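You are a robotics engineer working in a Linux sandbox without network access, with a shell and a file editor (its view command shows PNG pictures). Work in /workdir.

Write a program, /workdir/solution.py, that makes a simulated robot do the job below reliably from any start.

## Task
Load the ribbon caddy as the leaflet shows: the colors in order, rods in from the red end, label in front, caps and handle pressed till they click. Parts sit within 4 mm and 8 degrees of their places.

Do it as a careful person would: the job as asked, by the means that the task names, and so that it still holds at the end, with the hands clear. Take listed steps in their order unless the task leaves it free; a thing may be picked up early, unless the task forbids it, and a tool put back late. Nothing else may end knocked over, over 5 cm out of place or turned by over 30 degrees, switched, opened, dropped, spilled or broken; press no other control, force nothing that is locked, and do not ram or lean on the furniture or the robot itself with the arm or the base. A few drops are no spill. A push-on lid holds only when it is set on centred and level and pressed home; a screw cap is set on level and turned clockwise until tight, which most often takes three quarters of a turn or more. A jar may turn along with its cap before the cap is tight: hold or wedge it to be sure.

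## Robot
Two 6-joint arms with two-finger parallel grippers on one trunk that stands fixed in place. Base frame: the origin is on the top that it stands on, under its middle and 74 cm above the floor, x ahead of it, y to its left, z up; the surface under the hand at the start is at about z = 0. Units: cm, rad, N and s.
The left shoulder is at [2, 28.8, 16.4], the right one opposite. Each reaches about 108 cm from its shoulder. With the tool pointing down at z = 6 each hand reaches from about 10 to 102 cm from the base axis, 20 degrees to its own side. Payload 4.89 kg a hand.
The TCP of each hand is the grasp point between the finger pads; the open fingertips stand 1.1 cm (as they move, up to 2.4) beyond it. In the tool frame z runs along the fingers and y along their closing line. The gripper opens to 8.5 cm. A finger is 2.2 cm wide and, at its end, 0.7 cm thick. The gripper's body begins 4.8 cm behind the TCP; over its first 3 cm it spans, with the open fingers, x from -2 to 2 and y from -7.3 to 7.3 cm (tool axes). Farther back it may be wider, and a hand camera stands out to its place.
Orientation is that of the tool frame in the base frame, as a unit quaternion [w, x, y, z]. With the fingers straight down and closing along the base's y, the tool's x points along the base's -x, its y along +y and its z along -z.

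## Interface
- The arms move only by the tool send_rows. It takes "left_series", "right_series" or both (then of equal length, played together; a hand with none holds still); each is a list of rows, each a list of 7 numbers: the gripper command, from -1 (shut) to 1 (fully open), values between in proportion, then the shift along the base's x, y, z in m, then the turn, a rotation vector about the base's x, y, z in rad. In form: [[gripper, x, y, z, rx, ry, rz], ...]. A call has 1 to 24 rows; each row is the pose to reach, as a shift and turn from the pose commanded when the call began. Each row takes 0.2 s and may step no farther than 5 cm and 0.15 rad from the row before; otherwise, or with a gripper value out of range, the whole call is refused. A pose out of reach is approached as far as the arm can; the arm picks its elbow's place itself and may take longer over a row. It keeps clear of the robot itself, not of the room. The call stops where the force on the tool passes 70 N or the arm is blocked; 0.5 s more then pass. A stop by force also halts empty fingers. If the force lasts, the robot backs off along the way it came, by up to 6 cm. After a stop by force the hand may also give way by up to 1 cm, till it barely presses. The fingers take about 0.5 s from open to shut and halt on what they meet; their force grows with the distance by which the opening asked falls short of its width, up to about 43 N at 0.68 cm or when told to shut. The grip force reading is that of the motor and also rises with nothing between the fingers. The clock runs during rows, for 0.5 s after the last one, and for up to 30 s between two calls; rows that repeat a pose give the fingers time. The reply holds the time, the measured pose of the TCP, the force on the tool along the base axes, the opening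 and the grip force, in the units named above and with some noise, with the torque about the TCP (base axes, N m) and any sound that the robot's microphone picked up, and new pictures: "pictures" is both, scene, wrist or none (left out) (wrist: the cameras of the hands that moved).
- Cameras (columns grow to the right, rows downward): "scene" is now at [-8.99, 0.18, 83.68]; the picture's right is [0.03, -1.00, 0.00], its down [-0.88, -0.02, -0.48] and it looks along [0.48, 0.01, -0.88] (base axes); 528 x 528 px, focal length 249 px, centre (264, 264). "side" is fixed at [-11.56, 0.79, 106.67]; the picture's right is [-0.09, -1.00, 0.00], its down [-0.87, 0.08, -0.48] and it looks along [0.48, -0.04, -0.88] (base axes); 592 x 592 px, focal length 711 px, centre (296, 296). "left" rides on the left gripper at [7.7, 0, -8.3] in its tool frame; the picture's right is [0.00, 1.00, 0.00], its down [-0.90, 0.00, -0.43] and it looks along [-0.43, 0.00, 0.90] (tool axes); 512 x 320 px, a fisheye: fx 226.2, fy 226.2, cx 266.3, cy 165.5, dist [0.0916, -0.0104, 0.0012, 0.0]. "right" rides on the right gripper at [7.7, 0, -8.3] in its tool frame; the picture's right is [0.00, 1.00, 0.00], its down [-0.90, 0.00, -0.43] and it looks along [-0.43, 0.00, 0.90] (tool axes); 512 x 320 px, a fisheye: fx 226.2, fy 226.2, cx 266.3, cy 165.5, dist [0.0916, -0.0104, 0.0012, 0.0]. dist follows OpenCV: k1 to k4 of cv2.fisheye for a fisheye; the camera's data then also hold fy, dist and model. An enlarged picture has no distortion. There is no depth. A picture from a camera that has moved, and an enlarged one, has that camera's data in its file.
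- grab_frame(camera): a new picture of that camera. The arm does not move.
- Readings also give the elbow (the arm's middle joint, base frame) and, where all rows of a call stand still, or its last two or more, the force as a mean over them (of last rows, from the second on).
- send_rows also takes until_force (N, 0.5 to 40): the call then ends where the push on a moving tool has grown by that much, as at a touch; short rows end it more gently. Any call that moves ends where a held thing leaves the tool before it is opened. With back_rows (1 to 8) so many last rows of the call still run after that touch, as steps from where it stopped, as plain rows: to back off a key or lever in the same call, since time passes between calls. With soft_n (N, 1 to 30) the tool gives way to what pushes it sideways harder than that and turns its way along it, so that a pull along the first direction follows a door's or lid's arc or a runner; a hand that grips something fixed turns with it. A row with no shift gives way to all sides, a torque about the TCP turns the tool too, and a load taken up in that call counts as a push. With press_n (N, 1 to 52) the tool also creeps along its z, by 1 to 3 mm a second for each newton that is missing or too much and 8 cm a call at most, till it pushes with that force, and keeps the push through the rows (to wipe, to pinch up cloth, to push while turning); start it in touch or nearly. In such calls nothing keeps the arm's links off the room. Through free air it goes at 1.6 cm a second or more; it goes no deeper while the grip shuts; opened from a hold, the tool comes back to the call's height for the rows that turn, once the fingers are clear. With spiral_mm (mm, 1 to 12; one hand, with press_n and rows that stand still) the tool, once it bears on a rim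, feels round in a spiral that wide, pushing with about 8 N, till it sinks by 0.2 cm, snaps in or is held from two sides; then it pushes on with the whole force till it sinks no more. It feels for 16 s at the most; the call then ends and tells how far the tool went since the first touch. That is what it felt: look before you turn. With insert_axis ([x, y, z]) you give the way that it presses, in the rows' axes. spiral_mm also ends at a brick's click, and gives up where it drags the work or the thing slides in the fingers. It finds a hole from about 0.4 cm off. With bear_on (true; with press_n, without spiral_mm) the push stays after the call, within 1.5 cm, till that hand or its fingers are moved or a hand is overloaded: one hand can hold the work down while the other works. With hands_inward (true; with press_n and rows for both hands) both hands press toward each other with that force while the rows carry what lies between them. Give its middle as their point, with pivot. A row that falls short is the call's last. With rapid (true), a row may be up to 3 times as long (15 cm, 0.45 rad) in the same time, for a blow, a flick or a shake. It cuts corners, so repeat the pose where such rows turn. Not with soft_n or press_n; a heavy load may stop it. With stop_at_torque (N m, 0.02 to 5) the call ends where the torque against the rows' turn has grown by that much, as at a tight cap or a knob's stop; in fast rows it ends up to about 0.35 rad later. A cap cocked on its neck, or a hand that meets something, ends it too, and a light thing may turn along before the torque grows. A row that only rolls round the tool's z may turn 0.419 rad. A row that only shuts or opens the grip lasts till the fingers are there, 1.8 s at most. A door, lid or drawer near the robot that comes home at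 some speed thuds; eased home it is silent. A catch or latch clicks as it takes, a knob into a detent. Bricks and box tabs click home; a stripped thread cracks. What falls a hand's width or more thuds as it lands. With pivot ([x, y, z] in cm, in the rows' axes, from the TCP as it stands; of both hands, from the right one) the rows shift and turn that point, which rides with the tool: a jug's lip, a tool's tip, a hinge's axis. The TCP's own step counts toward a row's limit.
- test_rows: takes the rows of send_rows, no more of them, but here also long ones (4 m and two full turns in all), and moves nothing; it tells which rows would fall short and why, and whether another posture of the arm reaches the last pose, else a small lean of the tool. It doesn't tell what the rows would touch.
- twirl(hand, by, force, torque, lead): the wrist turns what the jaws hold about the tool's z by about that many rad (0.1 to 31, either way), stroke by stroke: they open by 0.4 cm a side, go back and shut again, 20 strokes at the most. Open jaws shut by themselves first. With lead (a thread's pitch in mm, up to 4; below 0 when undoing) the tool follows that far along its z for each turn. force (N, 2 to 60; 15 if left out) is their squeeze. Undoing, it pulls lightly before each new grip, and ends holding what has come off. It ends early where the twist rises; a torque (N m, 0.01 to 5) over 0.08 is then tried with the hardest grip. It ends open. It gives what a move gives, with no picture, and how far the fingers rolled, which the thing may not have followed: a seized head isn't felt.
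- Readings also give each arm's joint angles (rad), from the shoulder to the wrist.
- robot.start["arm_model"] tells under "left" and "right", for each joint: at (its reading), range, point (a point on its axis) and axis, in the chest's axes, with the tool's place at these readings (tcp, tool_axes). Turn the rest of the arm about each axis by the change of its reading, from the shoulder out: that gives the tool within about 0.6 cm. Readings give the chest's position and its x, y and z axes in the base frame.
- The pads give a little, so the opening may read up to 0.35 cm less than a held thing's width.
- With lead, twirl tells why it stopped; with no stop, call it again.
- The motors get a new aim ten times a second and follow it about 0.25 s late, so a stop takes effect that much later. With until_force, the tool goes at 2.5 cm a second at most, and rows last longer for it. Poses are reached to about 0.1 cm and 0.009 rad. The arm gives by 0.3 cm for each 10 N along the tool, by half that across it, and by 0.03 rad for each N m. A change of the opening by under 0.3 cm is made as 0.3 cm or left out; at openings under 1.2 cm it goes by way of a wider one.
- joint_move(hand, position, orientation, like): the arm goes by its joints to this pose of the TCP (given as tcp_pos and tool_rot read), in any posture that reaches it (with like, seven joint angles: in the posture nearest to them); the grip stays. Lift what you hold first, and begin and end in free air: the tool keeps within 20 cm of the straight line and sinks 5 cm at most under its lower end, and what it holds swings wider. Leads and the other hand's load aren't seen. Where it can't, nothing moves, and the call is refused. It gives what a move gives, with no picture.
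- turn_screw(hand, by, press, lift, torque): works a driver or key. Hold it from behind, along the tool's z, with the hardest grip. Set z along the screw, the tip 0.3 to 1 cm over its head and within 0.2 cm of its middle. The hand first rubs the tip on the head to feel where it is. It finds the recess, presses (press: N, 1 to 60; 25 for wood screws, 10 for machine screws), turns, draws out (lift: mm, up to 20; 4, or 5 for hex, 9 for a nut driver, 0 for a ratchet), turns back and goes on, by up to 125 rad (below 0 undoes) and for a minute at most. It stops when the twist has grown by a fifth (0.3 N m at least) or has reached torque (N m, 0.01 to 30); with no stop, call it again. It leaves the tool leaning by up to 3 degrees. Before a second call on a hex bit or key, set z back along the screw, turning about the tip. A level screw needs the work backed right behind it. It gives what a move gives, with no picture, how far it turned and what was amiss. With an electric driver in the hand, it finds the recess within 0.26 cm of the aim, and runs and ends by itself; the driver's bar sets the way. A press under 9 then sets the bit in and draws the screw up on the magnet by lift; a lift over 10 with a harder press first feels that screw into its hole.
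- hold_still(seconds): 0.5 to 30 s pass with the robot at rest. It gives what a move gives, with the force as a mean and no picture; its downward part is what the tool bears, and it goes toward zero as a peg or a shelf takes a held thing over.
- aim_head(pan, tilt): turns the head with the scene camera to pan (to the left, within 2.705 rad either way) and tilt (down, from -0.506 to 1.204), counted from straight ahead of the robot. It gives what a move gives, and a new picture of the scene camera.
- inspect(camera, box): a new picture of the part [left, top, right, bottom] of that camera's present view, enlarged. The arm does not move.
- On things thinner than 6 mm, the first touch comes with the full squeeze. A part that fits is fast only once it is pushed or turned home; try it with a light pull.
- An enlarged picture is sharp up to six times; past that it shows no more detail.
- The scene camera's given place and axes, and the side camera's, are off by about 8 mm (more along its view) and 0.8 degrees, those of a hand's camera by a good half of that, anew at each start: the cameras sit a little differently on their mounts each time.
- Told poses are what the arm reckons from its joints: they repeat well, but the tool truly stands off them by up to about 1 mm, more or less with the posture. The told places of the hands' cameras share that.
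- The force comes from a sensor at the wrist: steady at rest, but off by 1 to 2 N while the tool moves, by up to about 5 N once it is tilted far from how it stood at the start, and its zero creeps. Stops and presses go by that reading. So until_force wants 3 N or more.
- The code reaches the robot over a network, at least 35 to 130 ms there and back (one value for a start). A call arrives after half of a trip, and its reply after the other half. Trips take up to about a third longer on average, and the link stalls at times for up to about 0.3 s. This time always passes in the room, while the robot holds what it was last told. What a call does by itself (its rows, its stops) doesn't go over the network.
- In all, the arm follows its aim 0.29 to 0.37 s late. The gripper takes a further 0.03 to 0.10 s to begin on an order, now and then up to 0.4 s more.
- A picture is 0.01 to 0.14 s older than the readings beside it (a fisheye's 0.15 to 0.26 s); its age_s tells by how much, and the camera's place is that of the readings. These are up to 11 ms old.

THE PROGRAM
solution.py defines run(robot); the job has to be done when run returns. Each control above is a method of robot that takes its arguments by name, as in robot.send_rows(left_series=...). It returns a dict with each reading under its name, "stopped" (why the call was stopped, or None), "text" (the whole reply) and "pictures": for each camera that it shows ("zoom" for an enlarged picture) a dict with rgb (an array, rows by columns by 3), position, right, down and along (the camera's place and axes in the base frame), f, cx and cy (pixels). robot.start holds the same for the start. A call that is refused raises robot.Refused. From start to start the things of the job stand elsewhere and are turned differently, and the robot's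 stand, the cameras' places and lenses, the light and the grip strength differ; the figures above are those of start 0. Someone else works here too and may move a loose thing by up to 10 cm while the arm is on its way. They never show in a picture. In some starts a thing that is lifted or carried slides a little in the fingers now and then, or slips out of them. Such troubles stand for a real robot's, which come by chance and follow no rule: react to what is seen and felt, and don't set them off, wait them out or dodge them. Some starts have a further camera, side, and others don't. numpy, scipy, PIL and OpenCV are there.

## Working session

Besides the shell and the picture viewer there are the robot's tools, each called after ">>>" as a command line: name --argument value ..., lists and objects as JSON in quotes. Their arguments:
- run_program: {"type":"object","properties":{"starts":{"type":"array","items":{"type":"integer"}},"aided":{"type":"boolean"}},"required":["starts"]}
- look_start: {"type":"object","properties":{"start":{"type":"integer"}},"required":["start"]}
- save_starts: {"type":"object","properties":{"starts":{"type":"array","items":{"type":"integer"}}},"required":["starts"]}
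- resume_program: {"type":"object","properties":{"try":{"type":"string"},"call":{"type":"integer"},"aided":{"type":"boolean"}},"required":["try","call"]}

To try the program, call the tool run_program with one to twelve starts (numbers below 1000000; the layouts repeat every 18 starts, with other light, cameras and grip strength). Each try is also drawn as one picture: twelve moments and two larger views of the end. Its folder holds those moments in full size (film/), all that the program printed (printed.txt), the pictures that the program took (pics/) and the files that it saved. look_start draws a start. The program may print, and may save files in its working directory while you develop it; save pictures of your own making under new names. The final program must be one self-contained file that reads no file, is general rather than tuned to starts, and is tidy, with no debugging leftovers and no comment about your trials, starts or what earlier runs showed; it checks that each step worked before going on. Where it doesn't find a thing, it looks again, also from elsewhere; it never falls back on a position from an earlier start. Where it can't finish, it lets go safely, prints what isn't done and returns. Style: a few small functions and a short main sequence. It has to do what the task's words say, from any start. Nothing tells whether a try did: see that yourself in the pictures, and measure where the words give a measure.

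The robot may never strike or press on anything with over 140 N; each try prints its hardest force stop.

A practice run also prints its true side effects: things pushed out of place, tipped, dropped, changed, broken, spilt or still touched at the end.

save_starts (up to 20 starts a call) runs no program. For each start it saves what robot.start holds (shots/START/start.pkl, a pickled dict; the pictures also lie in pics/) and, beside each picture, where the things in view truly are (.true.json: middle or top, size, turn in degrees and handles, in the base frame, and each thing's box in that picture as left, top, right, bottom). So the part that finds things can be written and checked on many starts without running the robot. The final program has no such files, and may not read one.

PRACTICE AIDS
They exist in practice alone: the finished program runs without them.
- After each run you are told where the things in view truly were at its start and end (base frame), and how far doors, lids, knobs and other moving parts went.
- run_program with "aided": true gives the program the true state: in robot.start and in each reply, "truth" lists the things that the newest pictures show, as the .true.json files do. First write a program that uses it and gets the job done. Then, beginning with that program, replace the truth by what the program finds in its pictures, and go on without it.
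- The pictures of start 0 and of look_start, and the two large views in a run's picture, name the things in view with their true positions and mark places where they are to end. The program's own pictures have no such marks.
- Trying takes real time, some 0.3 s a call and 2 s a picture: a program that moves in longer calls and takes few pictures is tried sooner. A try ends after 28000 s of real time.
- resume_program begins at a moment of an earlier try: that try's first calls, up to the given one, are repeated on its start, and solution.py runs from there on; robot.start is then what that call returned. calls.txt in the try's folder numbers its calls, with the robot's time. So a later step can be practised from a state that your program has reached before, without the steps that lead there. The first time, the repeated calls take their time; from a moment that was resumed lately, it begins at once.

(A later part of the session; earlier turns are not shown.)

>>> resume_program --try "030_start0" --call 551 --aided true

```text
start 0: the program ran to its end; ended at 795 s after 43 calls; force stops 0; side effects: rc label is still touched; picture: runs/033_start0/film.png
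truly, at the start (base frame, cm): purple satin reel middle [28.0, -19.7, 1.7], turned -90.0 degrees; blue satin reel middle [29.0, 15.3, 1.7], turned 73.0 degrees; green satin reel middle [30.9, -34.4, 1.7], turned 121.0 degrees; yellow satin reel middle [37.0, 13.8, 1.7], turned -90.0 degrees; black satin reel middle [39.3, -22.6, 1.7], turned 45.0 degrees; white satin reel middle [14.7, 28.5, 1.7], turned 116.0 degrees; pink satin reel middle [40.7, -31.3, 1.7], turned -138.0 degrees; red satin reel middle [36.6, 30.7, 1.4], turned -134.0 degrees; orange satin reel middle [25.4, -26.2, 1.7], turned -87.0 degrees; brown satin reel middle [43.3, 22.6, 1.4], turned -171.0 degrees; red headed rod middle [18.6, -2.9, 2.4], turned -180.0 degrees; red headed rod middle [15.0, -2.9, 2.4], turned -180.0 degrees; caddy label middle [18.0, -20.2, 2.8], turned -90.0 degrees; white rod cap middle [18.0, 12.3, 1.6], turned -90.0 degrees; white rod cap middle [17.0, 17.0, 1.6], turned 149.0 degrees; caddy handle middle [39.7, -2.7, 1.5], turned -90.0 degrees
truly, at the end (base frame, cm): purple satin reel middle [33.3, 3.9, 4.6], turned 0.0 degrees; blue satin reel middle [33.3, 0.6, 4.6], turned 0.0 degrees; green satin reel middle [33.3, -2.7, 4.6], turned -180.0 degrees; yellow satin reel middle [33.4, -6.0, 4.6], turned -180.0 degrees; black satin reel middle [33.4, -9.3, 4.6], turned 0.0 degrees; white satin reel middle [25.7, 3.8, 4.6], turned 0.0 degrees; pink satin reel middle [25.7, 0.5, 4.6], turned -180.0 degrees; red satin reel middle [25.7, -2.8, 4.6], turned -180.0 degrees; orange satin reel middle [25.8, -6.1, 4.6], turned 0.0 degrees; brown satin reel middle [25.8, -9.3, 4.6], turned -180.0 degrees; red headed rod middle [33.4, -3.0, 4.5], turned -180.0 degrees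; red headed rod middle [25.8, -3.0, 4.5], turned -180.0 degrees; caddy label middle [21.7, -2.8, 4.9], turned -90.0 degrees; white rod cap middle [33.4, 8.1, 4.5], turned -180.0 degrees; white rod cap middle [25.7, 8.0, 4.5], turned 0.0 degrees; caddy handle middle [29.5, -2.7, 10.7], turned -90.0 degrees
ed one
 [579] [0, 0.25] t 3.6 [ 0.08  0.22 -0.18] stopped in row 3 (right hand): it sank and bears again, or is held from two sides; the commanded pose is now the measured one ["right joints allow a turn about the tool's z of: [3.665, -2.269]", 'the right tool went since the first touch: [0.12, -0.06, -1.21]', 'stopped in row 3 (right hand): it sank and bears again, or is held from two sides; the commanded pose is now the measured one'] [-1.7, -0.1, 0.8]
 [581]    grip [-0.02 -0.   -0.01] [-0.   -0.03  0.06]
 [583]   [583] stopped stopped in row 3 (right hand): it sank and bears again, or is held from two sides; the commanded pose is now the measured one
 [583] [-0.2, -0.2] t 17.1 [ 0.05  0.24 -0.15] stopped in row 3 (right hand): it sank and bears again, or is held from two sides; the commanded pose is now the measured one ["right joints allow a turn about the tool's z of: [3.665, -2.269]", 'the right tool went since the first touch: [0.18, 0.43, -1.18]', 'stopped in row 3 (right hand): it sank and bears again, or is held from two sides; the commanded pose is now the measured one'] [-0.7, 0.8, 1.0]
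 [585]    grip [ 0.02 -0.   -0.06] [-0.    0.66  0.02]
 [587]   [587] stopped stopped in row 3 (right hand): it sank and bears again, or is held from two sides; the commanded pose is now the measured one
 [587] [0.12, 0.12] t 6.5 [ 0.04  0.17 -0.15] stopped in row 3 (right hand): it sank and bears again, or is held from two sides; the commanded pose is now the measured one ["right joints allow a turn about the tool's z of: [3.665, -2.269]", 'the right tool went since the first touch: [-0.15, -0.03, -1.23]', 'stopped in row 3 (right hand): it sank and bears again, or is held from two sides; the commanded pose is now the measured one'] [-0.9, -0.2, 0.8]
 [589]    grip [-0.    0.    0.02] [ 0.   -0.33 -0.08]
 [591]   [591] stopped stopped in row 3 (right hand): it sank and bears again, or is held from two sides; the commanded pose is now the measured one
 [591] [-0.3, 0] t 11.4 [ 0.05  0.13 -0.21] stopped in row 3 (right hand): it sank and bears again, or is held from two sides; the commanded pose is now the measured one ["right joints allow a turn about the tool's z of: [3.665, -2.269]", 'the right tool went since the first touch: [0.36, 0.09, -1.25]', 'stopped in row 3 (right hand): it sank and bears again, or is held from two sides; the commanded pose is now the measured one'] [-1.4, 1.5, 1.3]
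 [593]    grip [-0.04  0.    0.02] [ 0.   -0.28 -0.04]
 [594] False
```

```bash
cd /workdir && wc -l src/*.py && cat src/k_top.py src/z_main.py
```

```text
  199 src/a_geometry.py
   93 src/b_parts.py
  161 src/c_vision.py
  204 src/d_hand.py
   88 src/e_parts.py
  187 src/f_bench.py
  165 src/g_taking.py
   69 src/h_reels.py
   94 src/i_rods.py
   62 src/j_caps.py
   59 src/k_top.py
   62 src/z_main.py
 1443 total
# ---------------------------------------------------------------- handle and label

def crosswise(hand, pose):
    """The sites on a part that lies along its y from which the hand reaches down and closes across it."""
    ends = sorted((pose[:3, 1], -pose[:3, 1]), key=lambda end: -end[1] * hand.side)
    return [pointing(-Z, end, pose[:3, 3]) for end in ends]


def handle_grips(hand, pose):
    for roll in (0, 7, -7, 14, -14):
        for site in crosswise(hand, pose):
            yield Grip(pinch(site @ turn(X, roll), 0, 1.6, 0.45 - abs(roll) / 60), 1.6, 2.8)


def label_grips(hand, pose):
    for lean in (0, 15, -15):
        for site in crosswise(hand, pose @ shift(1.7 * Z)):
            yield Grip(pinch(site, lean, 0.2, 1), 0.2, 2)


def lower_in(bench, part, grips, spot, pitch):
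    """Takes a part and lets it down most of the way into its opening at a spot of the caddy; gives its seat."""
    hand = bench.right
    bench.park(bench.left)
    relocate(bench, hand)
    take(bench, part, grips, hand)
    seat = hand.caddy @ shift(spot) @ turn(Z, 0 if (hand.pose @ hand.grip)[1, 1] > 0 else 180)
    bench.travel(hand, seat @ shift(4 * Z) @ inv(hand.grip))
    check_load(hand, 0.003)
    goals = [seat @ shift(aside + 0.6 * Z) @ inv(hand.grip) for aside in around(pitch, 2)]
    feel_in(hand, goals, -hand.grip[:3, 2], 0.25, 7, 0.9)
    return seat


def seat_handle(bench, handle):
    hand, clicks = bench.right, bench.clicks
    seat = lower_in(bench, handle, handle_grips, [0, 0, NOTCH_FLOOR + 0.7], 0.2)
    press(bench, {hand: -Z}, 35)
    hand.release(3)
    hand.lift(5)
    check_seat(hand, handle, HANDLE, seat)
    if bench.clicks == clicks:
        hand.fingers(0)
        hand.push(shift(-6 * Z) @ hand.pose, 3)
        press(bench, {hand: -Z}, 50)
        hand.lift(5)
    if bench.clicks == clicks:
        print("Not done: the handle is in, but it did not click.")


def seat_label(bench, label):
    hand = bench.right
    seat = lower_in(bench, label, label_grips, [SLOT_X, 0, 2.9], 0.15)
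    hand.push(seat @ shift(-0.3 * Z) @ inv(hand.grip))
    hand.release(1.3)
    hand.lift(5)
    check_seat(hand, label, LABEL, seat)




# ---------------------------------------------------------------- the job

def take_stock(bench):
    """Finds the caddy, sets up both hands' cameras on it and looks the mat over."""
    find_caddy(bench)
    for hand in bench.hands:
        bench.park(hand)
    for hand in bench.hands:
        calibrate(bench, hand)
        for x, y in NEAR_TILES:
            tile = apply(bench.caddy, [x, y, 2])
            if nearer_hand(bench, tile) is hand:
                survey(bench, tile, [REELS, CAPS, LABELS] if y else [RODS, HANDLES])
        bench.park(hand)


def recover(bench):
    """After a mishap: notes what has left the fingers."""
    for hand in bench.hands:
        if hand.load and hand.fingers(0) < hand.held_width / 2:
            hand.load.place, hand.load = (hand.pose @ hand.grip)[:3, 3], None
            hand.fingers(3)


def persist(bench, step, *arguments):
    """Does a step, and begins it anew where it goes wrong."""
    for _ in range(4):
        try:
            return step(bench, *arguments)
        except Trouble as trouble:
            print(f"Trying again: {trouble}.")
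            recover(bench)
    raise Trouble("a step failed four times")


def withdraw(bench):
    """Sets down on the table whatever is still held, and takes the hands clear."""
    for hand in bench.hands:
        with contextlib.suppress(Trouble):
            if hand.load:
                set_down(bench, hand)
            bench.park(hand)


def run(robot):
    bench = Bench(robot)
    try:
        persist(bench, take_stock)
        for reel in bench.reels:
            persist(bench, seat_reel, reel)
        for rod in sorted(bench.rods, key=lambda rod: 0 if rod.place is None else -rod.place[0]):
            persist(bench, seat_rod, rod)
        for cap in bench.caps:
            persist(bench, seat_cap, cap)
        persist(bench, seat_handle, bench.handle)
        persist(bench, seat_label, bench.label)
    except Trouble as trouble:
        print(f"Stopped: {trouble}. Not done: {', '.join(part.name for part in bench.parts if not part.seated)}.")
    if bench.caddy is not None:
        withdraw(bench)
```

```bash
cd /workdir && cat src/g_taking.py
```

```text
# ---------------------------------------------------------------- finding and taking parts

Grip = namedtuple("Grip", "pose width opening")
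STANDOFF = 7

# Places around the caddy that cover the mat, and those that cover the table beyond it.
NEAR_TILES = [(9, 18), (9, 35), (-11, 35), (-11, 18), (9, -18), (9, -35), (-11, -35), (-11, -18), (-12, 0), (10, 0)]
FAR_TILES = [(24, 32), (24, -32), (9, 50), (-8, 50), (9, -50), (-8, -50), (-26, 18), (-26, -18)]


def nearer_hand(bench, point):
    return bench.left if apply(inv(bench.caddy), point)[1] > 3 else bench.right


def note(bench, seen):
    """Enters one view's sightings: each is a known part seen again, a missing one or one that was moved."""
    loose = [part for part in bench.parts if not part.seated and not bench.holder(part)]
    for name, pose in seen:
        alike = [part for part in loose if part.name == name]
        if alike:
            part = min(alike, key=lambda part: 2 if part.pose is None else apart(part.pose, pose))
            part.pose, part.place = pose, apply(pose, part.kind.shape.middle)
            loose.remove(part)


def survey(bench, point, kinds, hand=None):
    """Looks down at the table around a point and notes the parts of these kinds."""
    view = bench.regard(hand or nearer_hand(bench, point), point, 32, 34,
                        moved(CADDY.solids + bench.fixtures, bench.caddy))
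    for kind in kinds:
        note(bench, sightings(view, kind, point, 12, 6))


def search(bench, part):
    """Looks for a part until it is found, beginning where it is likeliest."""
    tiles = [apply(bench.caddy, [x, y, 2]) for x, y in NEAR_TILES + FAR_TILES]
    if part.place is not None:
        tiles = [np.array([*part.place[:2], 2]), *sorted(tiles, key=lambda tile: norm(tile - part.place))]
    for tile in tiles:
        with contextlib.suppress(NoWay):
            survey(bench, tile, [part.kind])
        if part.pose is not None:
            return
    raise Trouble(f"the {part.name} is nowhere to be seen")


def examine(bench, hand, part):
    """Takes a close look at a part; tells whether it still lies where it was last seen."""
    before, middle, part.pose = part.pose, apply(part.pose, part.kind.shape.middle), None
    view = hand.look(middle, part.kind.span, moved(CADDY.solids, bench.caddy))
    for name, pose in sightings(view, part.kind, middle, 1.7, 1):
        if name == part.name:
            part.pose, part.place = pose, middle
    return part.pose is not None


def approach(bench, hand, part, grips):
    """Brings the open hand before a part, for the first of the grips that is free and in reach."""
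    for least, most in ((0.8, 9), (0.4, 0.8), (0.1, 0.4)):
        for grip in grips(hand, part.pose):
            before, hand.width = grip.pose @ shift(-STANDOFF * Z), grip.opening
            if least < min(bench.gaps(hand, steps([before, grip.pose], 2), part)) <= most:
                route = bench.route(hand, before, grip.pose, raised(grip.pose, 12), placed(grip.pose, hand.hub))
                if route:
                    hand.move(*route)
                    return grip
    raise NoWay(f"there is no free way to grip the {part.name}")


def take(bench, part, grips, hand=None):
    """Finds a part, grips it in one of the given ways and lifts it; gives the hand that holds it."""
    if bench.holder(part):
        return bench.holder(part)
    for _ in range(3):
        if part.pose is None:
            search(bench, part)
        taker = hand or nearer_hand(bench, part.pose[:3, 3])
        approach(bench, taker, part, grips)
        if examine(bench, taker, part):
            break
    else:
        raise Trouble(f"the {part.name} is not clear from close by")
    grip = approach(bench, taker, part, grips)
    probe = fingertip(grip.width) - fingertip(grip.opening) + 0.1
    try:
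        short = taker.push(grip.pose @ shift(probe * Z), 5)
        if short > 0.6:
            raise Trouble(f"the {taker.name} hand met something on its way to the {part.name}")
        taker.back_off(probe + np.clip(short, 0, 0.15))
        taker.grasp(part, part.pose, grip.width)
    except Trouble:
        part.pose = None
        taker.back_off(STANDOFF)
        raise
    taker.lift(5)
    return taker


def set_down(bench, hand, elsewhere=False):
    """Puts what a hand holds back where it lay, or elsewhere on the mat, in the attitude in which it lay."""
    origin = (hand.picked_at @ hand.grip)[:3, 3]
    spots = [apply(bench.caddy, [x, y * hand.side, 0]) for y in (24, 19, 28) for x in (9, 4, -2, -8)]
    poses = [shift((spot - origin) * (1, 1, 0)) @ hand.picked_at for spot in [origin, *spots][elsewhere:]]
    bench.travel(hand, *(shift(3 * Z) @ pose for pose in poses if bench.room(hand, pose) > 1.2 * elsewhere),
                 onward=-3 * Z)
    hand.push(shift(-hand.pose[2, 3] * Z) @ hand.pose)
    hand.release(min(hand.held_width + 1.2, FULL_OPENING))
    hand.lift(6)


def check_load(hand, roll=0.03):
    """Looks at what a hand holds and corrects where it sits between the fingers."""
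    shape, guess = hand.load.kind.bare, hand.pose @ hand.grip
    view = hand.look(guess[:3, 3], hand.load.kind.span * 0.7)
    plane = pointing(view.pose[:3, 3] - guess[:3, 3], hand.pose[:3, 0], guess[:3, 3])
    pivot = placed(hand.pose, guess[:3, 3])
    poses = [shift(depth * plane[:3, 2]) @ pivot @ turn(Y, degrees) @ inv(pivot) @ guess
             for depth in (-0.8, -0.4, 0, 0.4, 0.8) for degrees in range(-24, 25, 6)]
    starts = [guess, scan(shape, view, poses, 1.5, 0.05, plane=plane)[0].pose]
    seen = best(fit(shape, [view], start, [0.4, 0.1, 0.4, roll, 0.1, 0.03], axes=hand.pose) for start in starts)
    if seen.quality < 0.3:
        raise Trouble(f"the {hand.load.name} is not clear in the {hand.name} hand")
    hand.grip = inv(hand.pose) @ seen.pose


def around(pitch, rings):
    """Offsets in a plane that cover it evenly, the smallest first."""
    marks = range(-rings, rings + 1)
    spots = [pitch * np.array([a + b / 2, b * 0.866, 0]) for a in marks for b in marks if abs(a + b) <= rings]
    return sorted(spots, key=lambda spot: (round(norm(spot), 2), math.atan2(spot[1], spot[0])))


def feel_in(hand, goals, way, slack, force, retreat):
    """Pushes toward each goal in turn, until the hand gets within slack of one. Way is in the tool's axes."""
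    for goal in goals:
        left = way @ (inv(hand.pose) @ goal)[:3, 3]
        hand.move(hand.pose @ shift(-retreat * way), goal @ shift(-(left + retreat) * way))
        if hand.push(goal @ shift(slack * way), force) < 2 * slack:
            return
    raise Trouble(f"the {hand.load.name} does not go in")


def press(bench, ways, limit):
    """Presses with each hand of ways along its way, up to a click or this force, and eases off again."""
    def step(distance):
        series = [hand.series([shift(distance * way) @ hand.pose] * 2) for hand, way in ways.items()]
        bench.call("send_rows", **dict(pair for one in series for pair in one.items()))
        return np.mean([-way @ hand.reading("wrist_force") for hand, way in ways.items()])

    clicks, rest = bench.clicks, step(0)
    for _ in range(18):
        force = step(0.12) - rest
        if bench.clicks > clicks or force > limit:
            break
    step(-0.025 * force)


def check_seat(hand, part, shape, seat):
    """Looks whether a part that was let go sits in its place."""
    view = hand.look(seat[:3, 3], part.kind.span, moved(CADDY.solids, hand.caddy))
    seen = fit(shape, [view], seat, [0.3, 0.3, 0.3, 0.05, 0.05, 0.001])
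    print("seat", part.name, round(seen.quality, 2), (inv(seat) @ seen.pose)[:3, 3])
    part.pose, part.seated = seat, True
```

```bash
cd /workdir && cat src/d_hand.py src/f_bench.py
```

```text
# ---------------------------------------------------------------- the robot

DOWN = frame(np.diag([-1, 1, -1]))
FULL_OPENING, WRIST = 8.52, 24.2
JOINT_RADII = np.array([8.5, 8.5, 7, 7])


def attitude(yaw, lean):
    """The tool's axes, turned from straight down by yaw and leaning toward the camera's side."""
    return turn(Z, yaw) @ DOWN @ turn(Y, -lean)


def camera_pose(picture):
    return pointing(picture["along"], picture["right"], picture["position"])


def between(start, end, share):
    """A pose on the way from start to end; the turn never winds the wrist the long way round."""
    first, last = rotvec(start @ DOWN), rotvec(end @ DOWN)
    origin = start[:3, 3] + share * (end[:3, 3] - start[:3, 3])
    return placed(twist([0, 0, 0, *(first + share * (last - first))]) @ DOWN, origin)


def steps(route, stride, swing=0.14):
    """The poses along a route, at most stride cm and swing rad apart."""
    poses = []
    for start, end in itertools.pairwise(route):
        turning = norm(rotvec(end @ DOWN) - rotvec(start @ DOWN))
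        count = max(1, math.ceil(max(apart(start, end) / stride, turning / swing)))
        poses += [between(start, end, (index + 1) / count) for index in range(count)]
    return poses


class Arm:
    """An arm's chain of joints."""

    def __init__(self, model, chest):
        self.at, self.limits = np.array(model["at"]), np.transpose(model["range"])
        self.points, self.axes = apply(chest, model["point"]), np.array(model["axis"]) @ chest[:3, :3].T
        self.tool = chest @ frame(np.transpose(model["tool_axes"]), model["tcp"])
        wrist = apply(self.tool, -WRIST * Z)
        self.offset = self.axes[1] @ (wrist - self.points[0])
        self.link = unit(np.cross(self.axes[1], self.tool[:3, 2])) @ (wrist - self.points[5])

    def stance(self, angles):
        """The tool's pose and the joints' points and axes at these angles."""
        pose, points, axes = SAME, [], []
        for point, axis, change in zip(self.points, self.axes, angles - self.at):
            points.append(apply(pose, point))
            axes.append(pose[:3, :3] @ axis)
            pose = pose @ twist([*point, *(axis * change)]) @ shift(-point)
        return pose @ self.tool, np.array(points), np.array(axes)

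    def cramped(self, pose):
        """Whether this pose of the tool puts the wrist too close to the shoulder."""
        wrist = apply(pose, -WRIST * Z) - self.points[0]
        if norm(wrist[:2]) < 18:
            return True
        bearing = math.atan2(wrist[1], wrist[0]) + math.acos(self.offset / norm(wrist[:2]))
        hinge = np.array([math.cos(bearing), math.sin(bearing), 0])
        return norm(np.cross(wrist - self.link * unit(np.cross(hinge, pose[:3, 2])), hinge)) < 16

    def sweep(self, angles, poses):
        """Where the elbow and the wrist pass as the tool follows these poses; None if it can't."""
        if any(self.cramped(pose) for pose in poses[2:]):
            return None
        passed = []
        for pose in poses:
            for _ in range(6):
                tool, points, axes = self.stance(angles)
                miss = np.r_[(pose - tool)[:3, 3] / 30, rotvec(pose @ inv(tool))]
                if norm(miss) < 0.01:
                    break
                rates = np.hstack([np.cross(axes, tool[:3, 3] - points) / 30, axes]).T
                angles = np.clip(angles + np.linalg.lstsq(rates, miss, rcond=0.02)[0], *(0.98 * self.limits))
            else:
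                return None
            passed.append([points[3] + axes[3] * (axes[3] @ (points[1] - points[3])), *points[3:6]])
        return np.array(passed)


class Camera:
    """One of the robot's cameras, with the correction that its told pose needs and the colour that it gives white."""

    def __init__(self, bench, name):
        self.bench, self.name, self.correction, self.white = bench, name, SAME, 1
        self.first = bench.robot.start["pictures"][name]

    def told_pose(self):
        return camera_pose(self.first)

    def look(self, point, span, blockers=()):
        """An enlarged view that takes in span cm around a point."""
        local, lens = apply(inv(self.told_pose() @ self.correction), point), self.first
        off_axis, aside = math.radians(angle(local, Z)), unit(local[:2] + 1e-9)
        radius = off_axis * (1 + lens["dist"][0] * off_axis ** 2) if "dist" in lens else math.tan(off_axis)
        size = np.array(lens["rgb"].shape[1::-1])
        half = int(np.clip(lens["f"] * math.atan(span / 2 / norm(local)), size[0] / 12, size[1] / 2))
        x, y = np.clip([lens["cx"], lens["cy"]] + lens["f"] * radius * aside, half, size - half).astype(int).tolist()
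        reply = self.bench.call("inspect", camera=self.name, box=[x - half, y - half, x + half, y + half])
        picture = reply["pictures"]["zoom"]
        blockers = [solid for hand in self.bench.hands for solid in hand.solids()] + list(blockers)
        return View(picture["rgb"], camera_pose(picture) @ self.correction, picture["f"],
                    (picture["cx"] - 0.5, picture["cy"] - 0.5), blockers, self.white)


class Hand(Camera):
    """An arm with its gripper and camera.

    Side is 1 for the left one and -1 for the right one. The hub is a place where the hand can turn freely.
    """

    def __init__(self, bench, name, side):
        super().__init__(bench, name)
        self.side, self.hub, self.width, self.caddy = side, np.array([40, 17 * side, 14]), FULL_OPENING, None
        self.load, self.grip, self.held_width, self.picked_at = None, SAME, 0, None
        chest = frame(np.transpose(bench.readings["chest axes"]), bench.readings["chest position"])
        self.arm = Arm(bench.readings["arm_model"][name], chest)
        self.mount = inv(self.pose) @ camera_pose(self.first)

    def reading(self, name):
        return self.bench.readings[f"{self.name}_{name}"]

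    @property
    def pose(self):
        return frame(Rotation.from_quat(np.roll(self.reading("tool_rot"), -1)).as_matrix(), self.reading("tcp_pos"))

    def told_pose(self):
        return self.pose @ self.mount

    def solids(self):
        return moved(gripper(self.reading("opening")), self.pose)

    def bulk(self, width):
        """Points all over the hand and what it holds, in the tool's frame."""
        return skin(gripper(width) + (moved(self.load.kind.bare.solids, self.grip) if self.load else []))

    def series(self, poses):
        here, turned, rows = self.pose, np.zeros(3), []
        for pose in poses:
            short = rotvec(pose @ inv(here))
            turned = short if norm(short - turned) < np.pi else short - 2 * np.pi * unit(short)
            rows.append([2 * self.width / FULL_OPENING - 1, *((pose - here)[:3, 3] / 100).tolist(), *turned.tolist()])
        return {f"{self.name}_series": rows}

    def reaches(self, route, solids):
        """Whether the arm can follow a route and keep its joints off these solids and the robot."""
        joints = self.arm.sweep(np.array(self.reading("joint angles")), [self.pose, *steps([self.pose, *route], 4)])
        if joints is None:
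            return False
        gaps = clearance(solids, joints)
        if (gaps < np.minimum(JOINT_RADII, gaps[0] - 0.3)).any():
            return False
        rows = self.series(steps([self.pose, *route], 25, 0.7))
        return "fall short" not in self.bench.call("test_rows", **rows)["text"]

    def move(self, *route, stride=3.5, **options):
        """Follows the route, resting briefly at each corner. With until_force it tells whether it ended at a touch."""
        poses = steps([self.pose, *np.repeat(route, 2, axis=0)], stride)
        for index in range(0, len(poses), 21):
            batch = poses[index:index + 21]
            stopped = self.bench.call("send_rows", **self.series(batch), **options)["stopped"]
            if stopped and "as much as was asked" in stopped:
                return True
            if stopped or apart(self.pose, batch[-1]) > 1:
                raise Trouble(f"the {self.name} hand was stopped: {stopped or 'it fell short'}")
        return False

    def fingers(self, width):
        self.width = width
        self.bench.call("send_rows", **self.series([self.pose]))
        return self.reading("opening")

    def back_off(self, distance):
        self.move(self.pose @ shift(-distance * Z))

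    def lift(self, distance):
        self.move(shift(distance * Z) @ self.pose)

    def push(self, goal, force=4):
        """Moves toward a goal until it meets this force; gives the distance that is left."""
        way = unit((goal - self.pose)[:3, 3])
        self.move(goal, stride=0.5, until_force=force)
        return (goal - self.pose)[:3, 3] @ way

    def grasp(self, part, pose, width):
        """Shuts on a part that is this wide and lies at this pose."""
        before = self.width
        if not width - 0.45 < self.fingers(0) < width + 0.4:
            self.fingers(before)
            raise Trouble(f"the {self.name} hand missed the {part.name}")
        self.load, self.grip, self.held_width, part.pose = part, inv(self.pose) @ pose, width, None
        self.grip[1, 3], self.picked_at = 0, self.pose

    def release(self, opening):
        self.load.pose, self.load = self.pose @ self.grip, None
        self.fingers(opening)

    def viewpoint(self, point, axes, distance):
        """The tool's pose with these axes from which the camera sees a point clear of the fingers."""
        sight = self.mount[:3, 3] + distance * unit(Z - 0.23 * X)
        return placed(axes, point - axes[:3, :3] @ sight)


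# ---------------------------------------------------------------- the workplace

class Bench:
    """The robot and what it knows of the things before it."""

    def __init__(self, robot):
        self.robot, self.readings = robot, dict(robot.start)
        self.left, self.right = self.hands = Hand(self, "left", 1), Hand(self, "right", -1)
        self.head = Camera(self, "scene")
        self.caddy, self.fixtures, self.clicks = None, [], 0
        self.reels = [Part(f"{colour} reel", REELS) for colour in BACK_ROW + FRONT_ROW]
        self.rods, self.caps = [Part("rod", RODS) for _ in range(2)], [Part("cap", CAPS) for _ in range(2)]
        self.handle, self.label = Part("handle", HANDLES), Part("label", LABELS)
        self.parts = [*self.reels, *self.rods, *self.caps, self.handle, self.label]

    def call(self, control, **arguments):
        try:
            reply = getattr(self.robot, control)(**arguments)
        except self.robot.Refused as refusal:
            raise Trouble(f"{control} was refused: {refusal}") from refusal
        self.readings.update(reply)
        self.clicks += "snap" in (reply.get("heard") or "")
        return reply

    def other(self, hand):
        return self.left if hand is self.right else self.right

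    def holder(self, part):
        return next((hand for hand in self.hands if hand.load is part), None)

    def obstacles(self, hand, ignore=None):
        solids = [MAST, *self.other(hand).solids(), *moved(CADDY.solids + self.fixtures, self.caddy)]
        for part in self.parts:
            if part.pose is not None and part is not ignore:
                solids += moved(part.kind.shape.solids + ([] if part.seated else part.kind.stands), part.pose)
        return solids

    def gaps(self, hand, poses, ignore=None):
        """The gap between the hand and the things around it at each of these poses."""
        bulk, solids = hand.bulk(max(hand.width, hand.reading("opening"))), self.obstacles(hand, ignore)
        floor = np.where(bulk[:, 2] < -4, MAT_TOP, -1)
        return (min(gap(solids, points), (points[:, 2] - floor).min()) for points in (apply(p, bulk) for p in poses))

    def room(self, hand, pose):
        return min(self.gaps(hand, [pose]))

    def route(self, hand, goal, *onward):
        """The lowest way through free air to a goal from which the onward poses are in reach, or None.

        Near its ends a way may be as tight as they are; elsewhere it keeps 2 cm off everything.
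        """
        here = hand.pose
        if any(hand.arm.cramped(pose) for pose in steps([goal, goal, *onward], 4)):
            return None
        ends = [(end[:2, 3], self.room(hand, end) - 0.1) for end in (here, goal)]
        for turns in ([], [here, goal], [here, DOWN, goal]):
            stops = [here, *(placed(axes, hand.hub) for axes in turns), goal]
            for height in (7, 12, 17, 23, 30):
                route = [raised(stop, height) for stop in stops] + [goal]
                poses = steps([here, *route], 2)
                needs = (min(2, *(room + 0.2 * norm(pose[:2, 3] - spot) for spot, room in ends)) for pose in poses)
                if (all(room > need for room, need in zip(self.gaps(hand, poses), needs))
                        and hand.reaches([*route, *onward], self.obstacles(hand))):
                    return route
        return None

    def travel(self, hand, *goals, margin=0.1, onward=0 * Z):
        """Takes the hand to the first of these goals that is free and from which it can shift onward."""
        for goal in goals:
            route = self.room(hand, goal) > margin and self.route(hand, goal, shift(onward) @ goal)
            if route:
                hand.move(*route)
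                return goal
        raise NoWay(f"the {hand.name} hand finds no free way")

    def park(self, hand):
        self.travel(hand, *(self.caddy @ placed(DOWN, [x, y * hand.side, 24]) for x, y in ((8, 35), (12, 30))))

    def regard(self, hand, point, distance, span, blockers):
        """Moves a hand's camera over a point and takes a view of it."""
        poses = [hand.viewpoint(point, attitude(-yaw * hand.side, lean), distance)
                 for yaw in (0, 45, -45, 90, -90) for lean in (0, -20, 20)]
        self.travel(hand, *poses, margin=2)
        return hand.look(point, span, blockers)


def upright(pose):
    return pointing(Z, pose[:3, 0], [*pose[:2, 3], 0])


def sight_caddy(view, guess, radius):
    """The caddy's pose as one view shows it."""
    turns = range(-30, 31, 3) if radius > 10 else (-2, 0, 2)
    poses = [guess @ shift(z * Z) @ turn(Z, degrees) for degrees in turns for z in (-1.2, -0.6, 0, 0.6, 1.2)]
    rough = scan(CADDY, view, poses, radius, 0.2, plane=guess @ shift(5 * Z))[0].pose
    return best(fit(CADDY, [view], rough @ shift(nudge), [1, 1, 1, 0.02, 0.02, 0.02], (10, 6, 4, 3, 2))
                for nudge in (0 * X, 0.6 * X, -0.6 * X, 0.7 * Z, -0.7 * Z))


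def find_caddy(bench):
    """Finds the caddy roughly with the head's camera, and the leaflet and the wall behind it."""
    for middle, span in (([33, 0, 3], 70), ([33, 20, 3], 70), ([33, -20, 3], 70)):
        seen = sight_caddy(bench.head.look(middle, span), shift([*middle[:2], 0]), 25)
        if seen.quality > 0.5:
            break
    else:
        raise Trouble("the caddy is not in sight")
    guess = seen.pose @ shift(14.7 * X) @ turn(Y, 30)
    view = bench.head.look(apply(guess, 12 * Z), 75)
    rough = scan(LEAFLET, view, [guess], 15, 0.25, plane=guess @ shift(15 * Z) @ turn(Y, -90))[0].pose
    leaflet = fit(LEAFLET, [view], rough, [1, 1, 0.5, 0.01, 0.02, 0.03], (10, 6, 4, 3)).pose
    bench.caddy = upright(seen.pose)
    bench.fixtures = WALLS + moved(LEAFLET.solids, inv(seen.pose) @ leaflet)


def solve_mount(views, caddy):
    """The correction to a camera's pose and the caddy's pose that suit these views of it."""
    traces = []
    for view in views:
        seen = sight_caddy(view, caddy, 6)
        if seen.quality > 0.62:
            caddy = upright(seen.pose)
            traces.append((view, *view.trace(CADDY, inv(view.pose) @ seen.pose)[:2]))
    spread = np.array([0.5, 0.5, 0.5, 0.01, 0.01, 0.01, 3, 3, 0.05, 0.001, 0.001, 0.1])

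    def relative(x, view):
        return inv(view.pose @ twist(x[:6])) @ caddy @ twist(x[6:])

    def cost(x):
        misses = [view.project(apply(relative(x * spread, view), points)) - pixels for view, points, pixels in traces]
        return np.concatenate([x, *(0.15 * miss.ravel() for miss in misses)])

    rough = least_squares(cost, np.zeros(12)).x * spread
    fine, quality = refine(CADDY, views, lambda x, view: relative(rough + x, view), 0.3 * spread, (4, 3, 2))
    return twist((rough + fine)[:6]), Fit(caddy @ twist((rough + fine)[6:]), quality)


def calibrate(bench, hand):
    """Views the caddy from several sides; finds the hand camera's correction and white, and the caddy's pose."""
    middle, views = apply(bench.caddy, 4 * Z), []
    for distance in (30, 27, 33):
        for yaw, lean, aside in ((0, -10, 10), (0, -10, -10), (0, 10, 0), (90, 25, 0), (-90, 0, 0)):
            with contextlib.suppress(NoWay):
                axes = attitude(-yaw * hand.side, lean)
                bench.travel(hand, hand.viewpoint(middle + aside * hand.side * Y, axes, distance))
                views.append(hand.look(middle, 30))
        correction, seen = solve_mount(views, bench.caddy)
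        if seen.quality > 0.55:
            hand.correction, hand.caddy, bench.caddy = correction, seen.pose, seen.pose
            wall = apply(seen.pose @ shift([0, WALL_OUT - 0.5, WALL_TOP]), np.linspace(-6.5 * X, 6.5 * X))
            hand.white = np.nanmedian([view.colour(apply(view.pose @ inv(view.pose @ correction), wall))
                                       for view in views], axis=0)
            return
    raise Trouble(f"the {hand.name} camera does not see the caddy well")


def refit_caddy(view, guess):
    """The caddy's pose near a guess, given that it can only slide and turn on the mat."""
    return fit(CADDY, [view], guess, [0.5, 0.5, 0.001, 0.0001, 0.0001, 0.03], (10, 6, 4, 3, 2))


def caddy_moved(hand):
    seen = refit_caddy(hand.look(apply(hand.caddy, 4 * Z), 30), hand.caddy)
    return seen.quality < 0.3 or apart(seen.pose, hand.caddy) > 0.25


def relocate(bench, hand):
    """Finds the caddy again, since it slides when it is pushed."""
    for radius in (4, 12, 20):
        view = bench.regard(hand, apply(bench.caddy, 4 * Z), 26 + radius / 2, 26 + radius, [])
        seen = refit_caddy(view, hand.caddy)
        if seen.quality < 0.6:
            rough = upright(inv(hand.caddy) @ sight_caddy(view, hand.caddy, radius).pose)
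            seen = best([seen, refit_caddy(view, hand.caddy @ rough)])
        if seen.quality > 0.5:
            break
    else:
        raise Trouble("the caddy is not clear")
    motion = seen.pose @ inv(hand.caddy)
    bench.fixtures = moved(bench.fixtures, inv(motion @ bench.caddy) @ bench.caddy)
    for owner in (bench, *bench.hands):
        owner.caddy = motion @ owner.caddy
    for part in bench.parts:
        if part.seated:
            part.pose = motion @ part.pose
```

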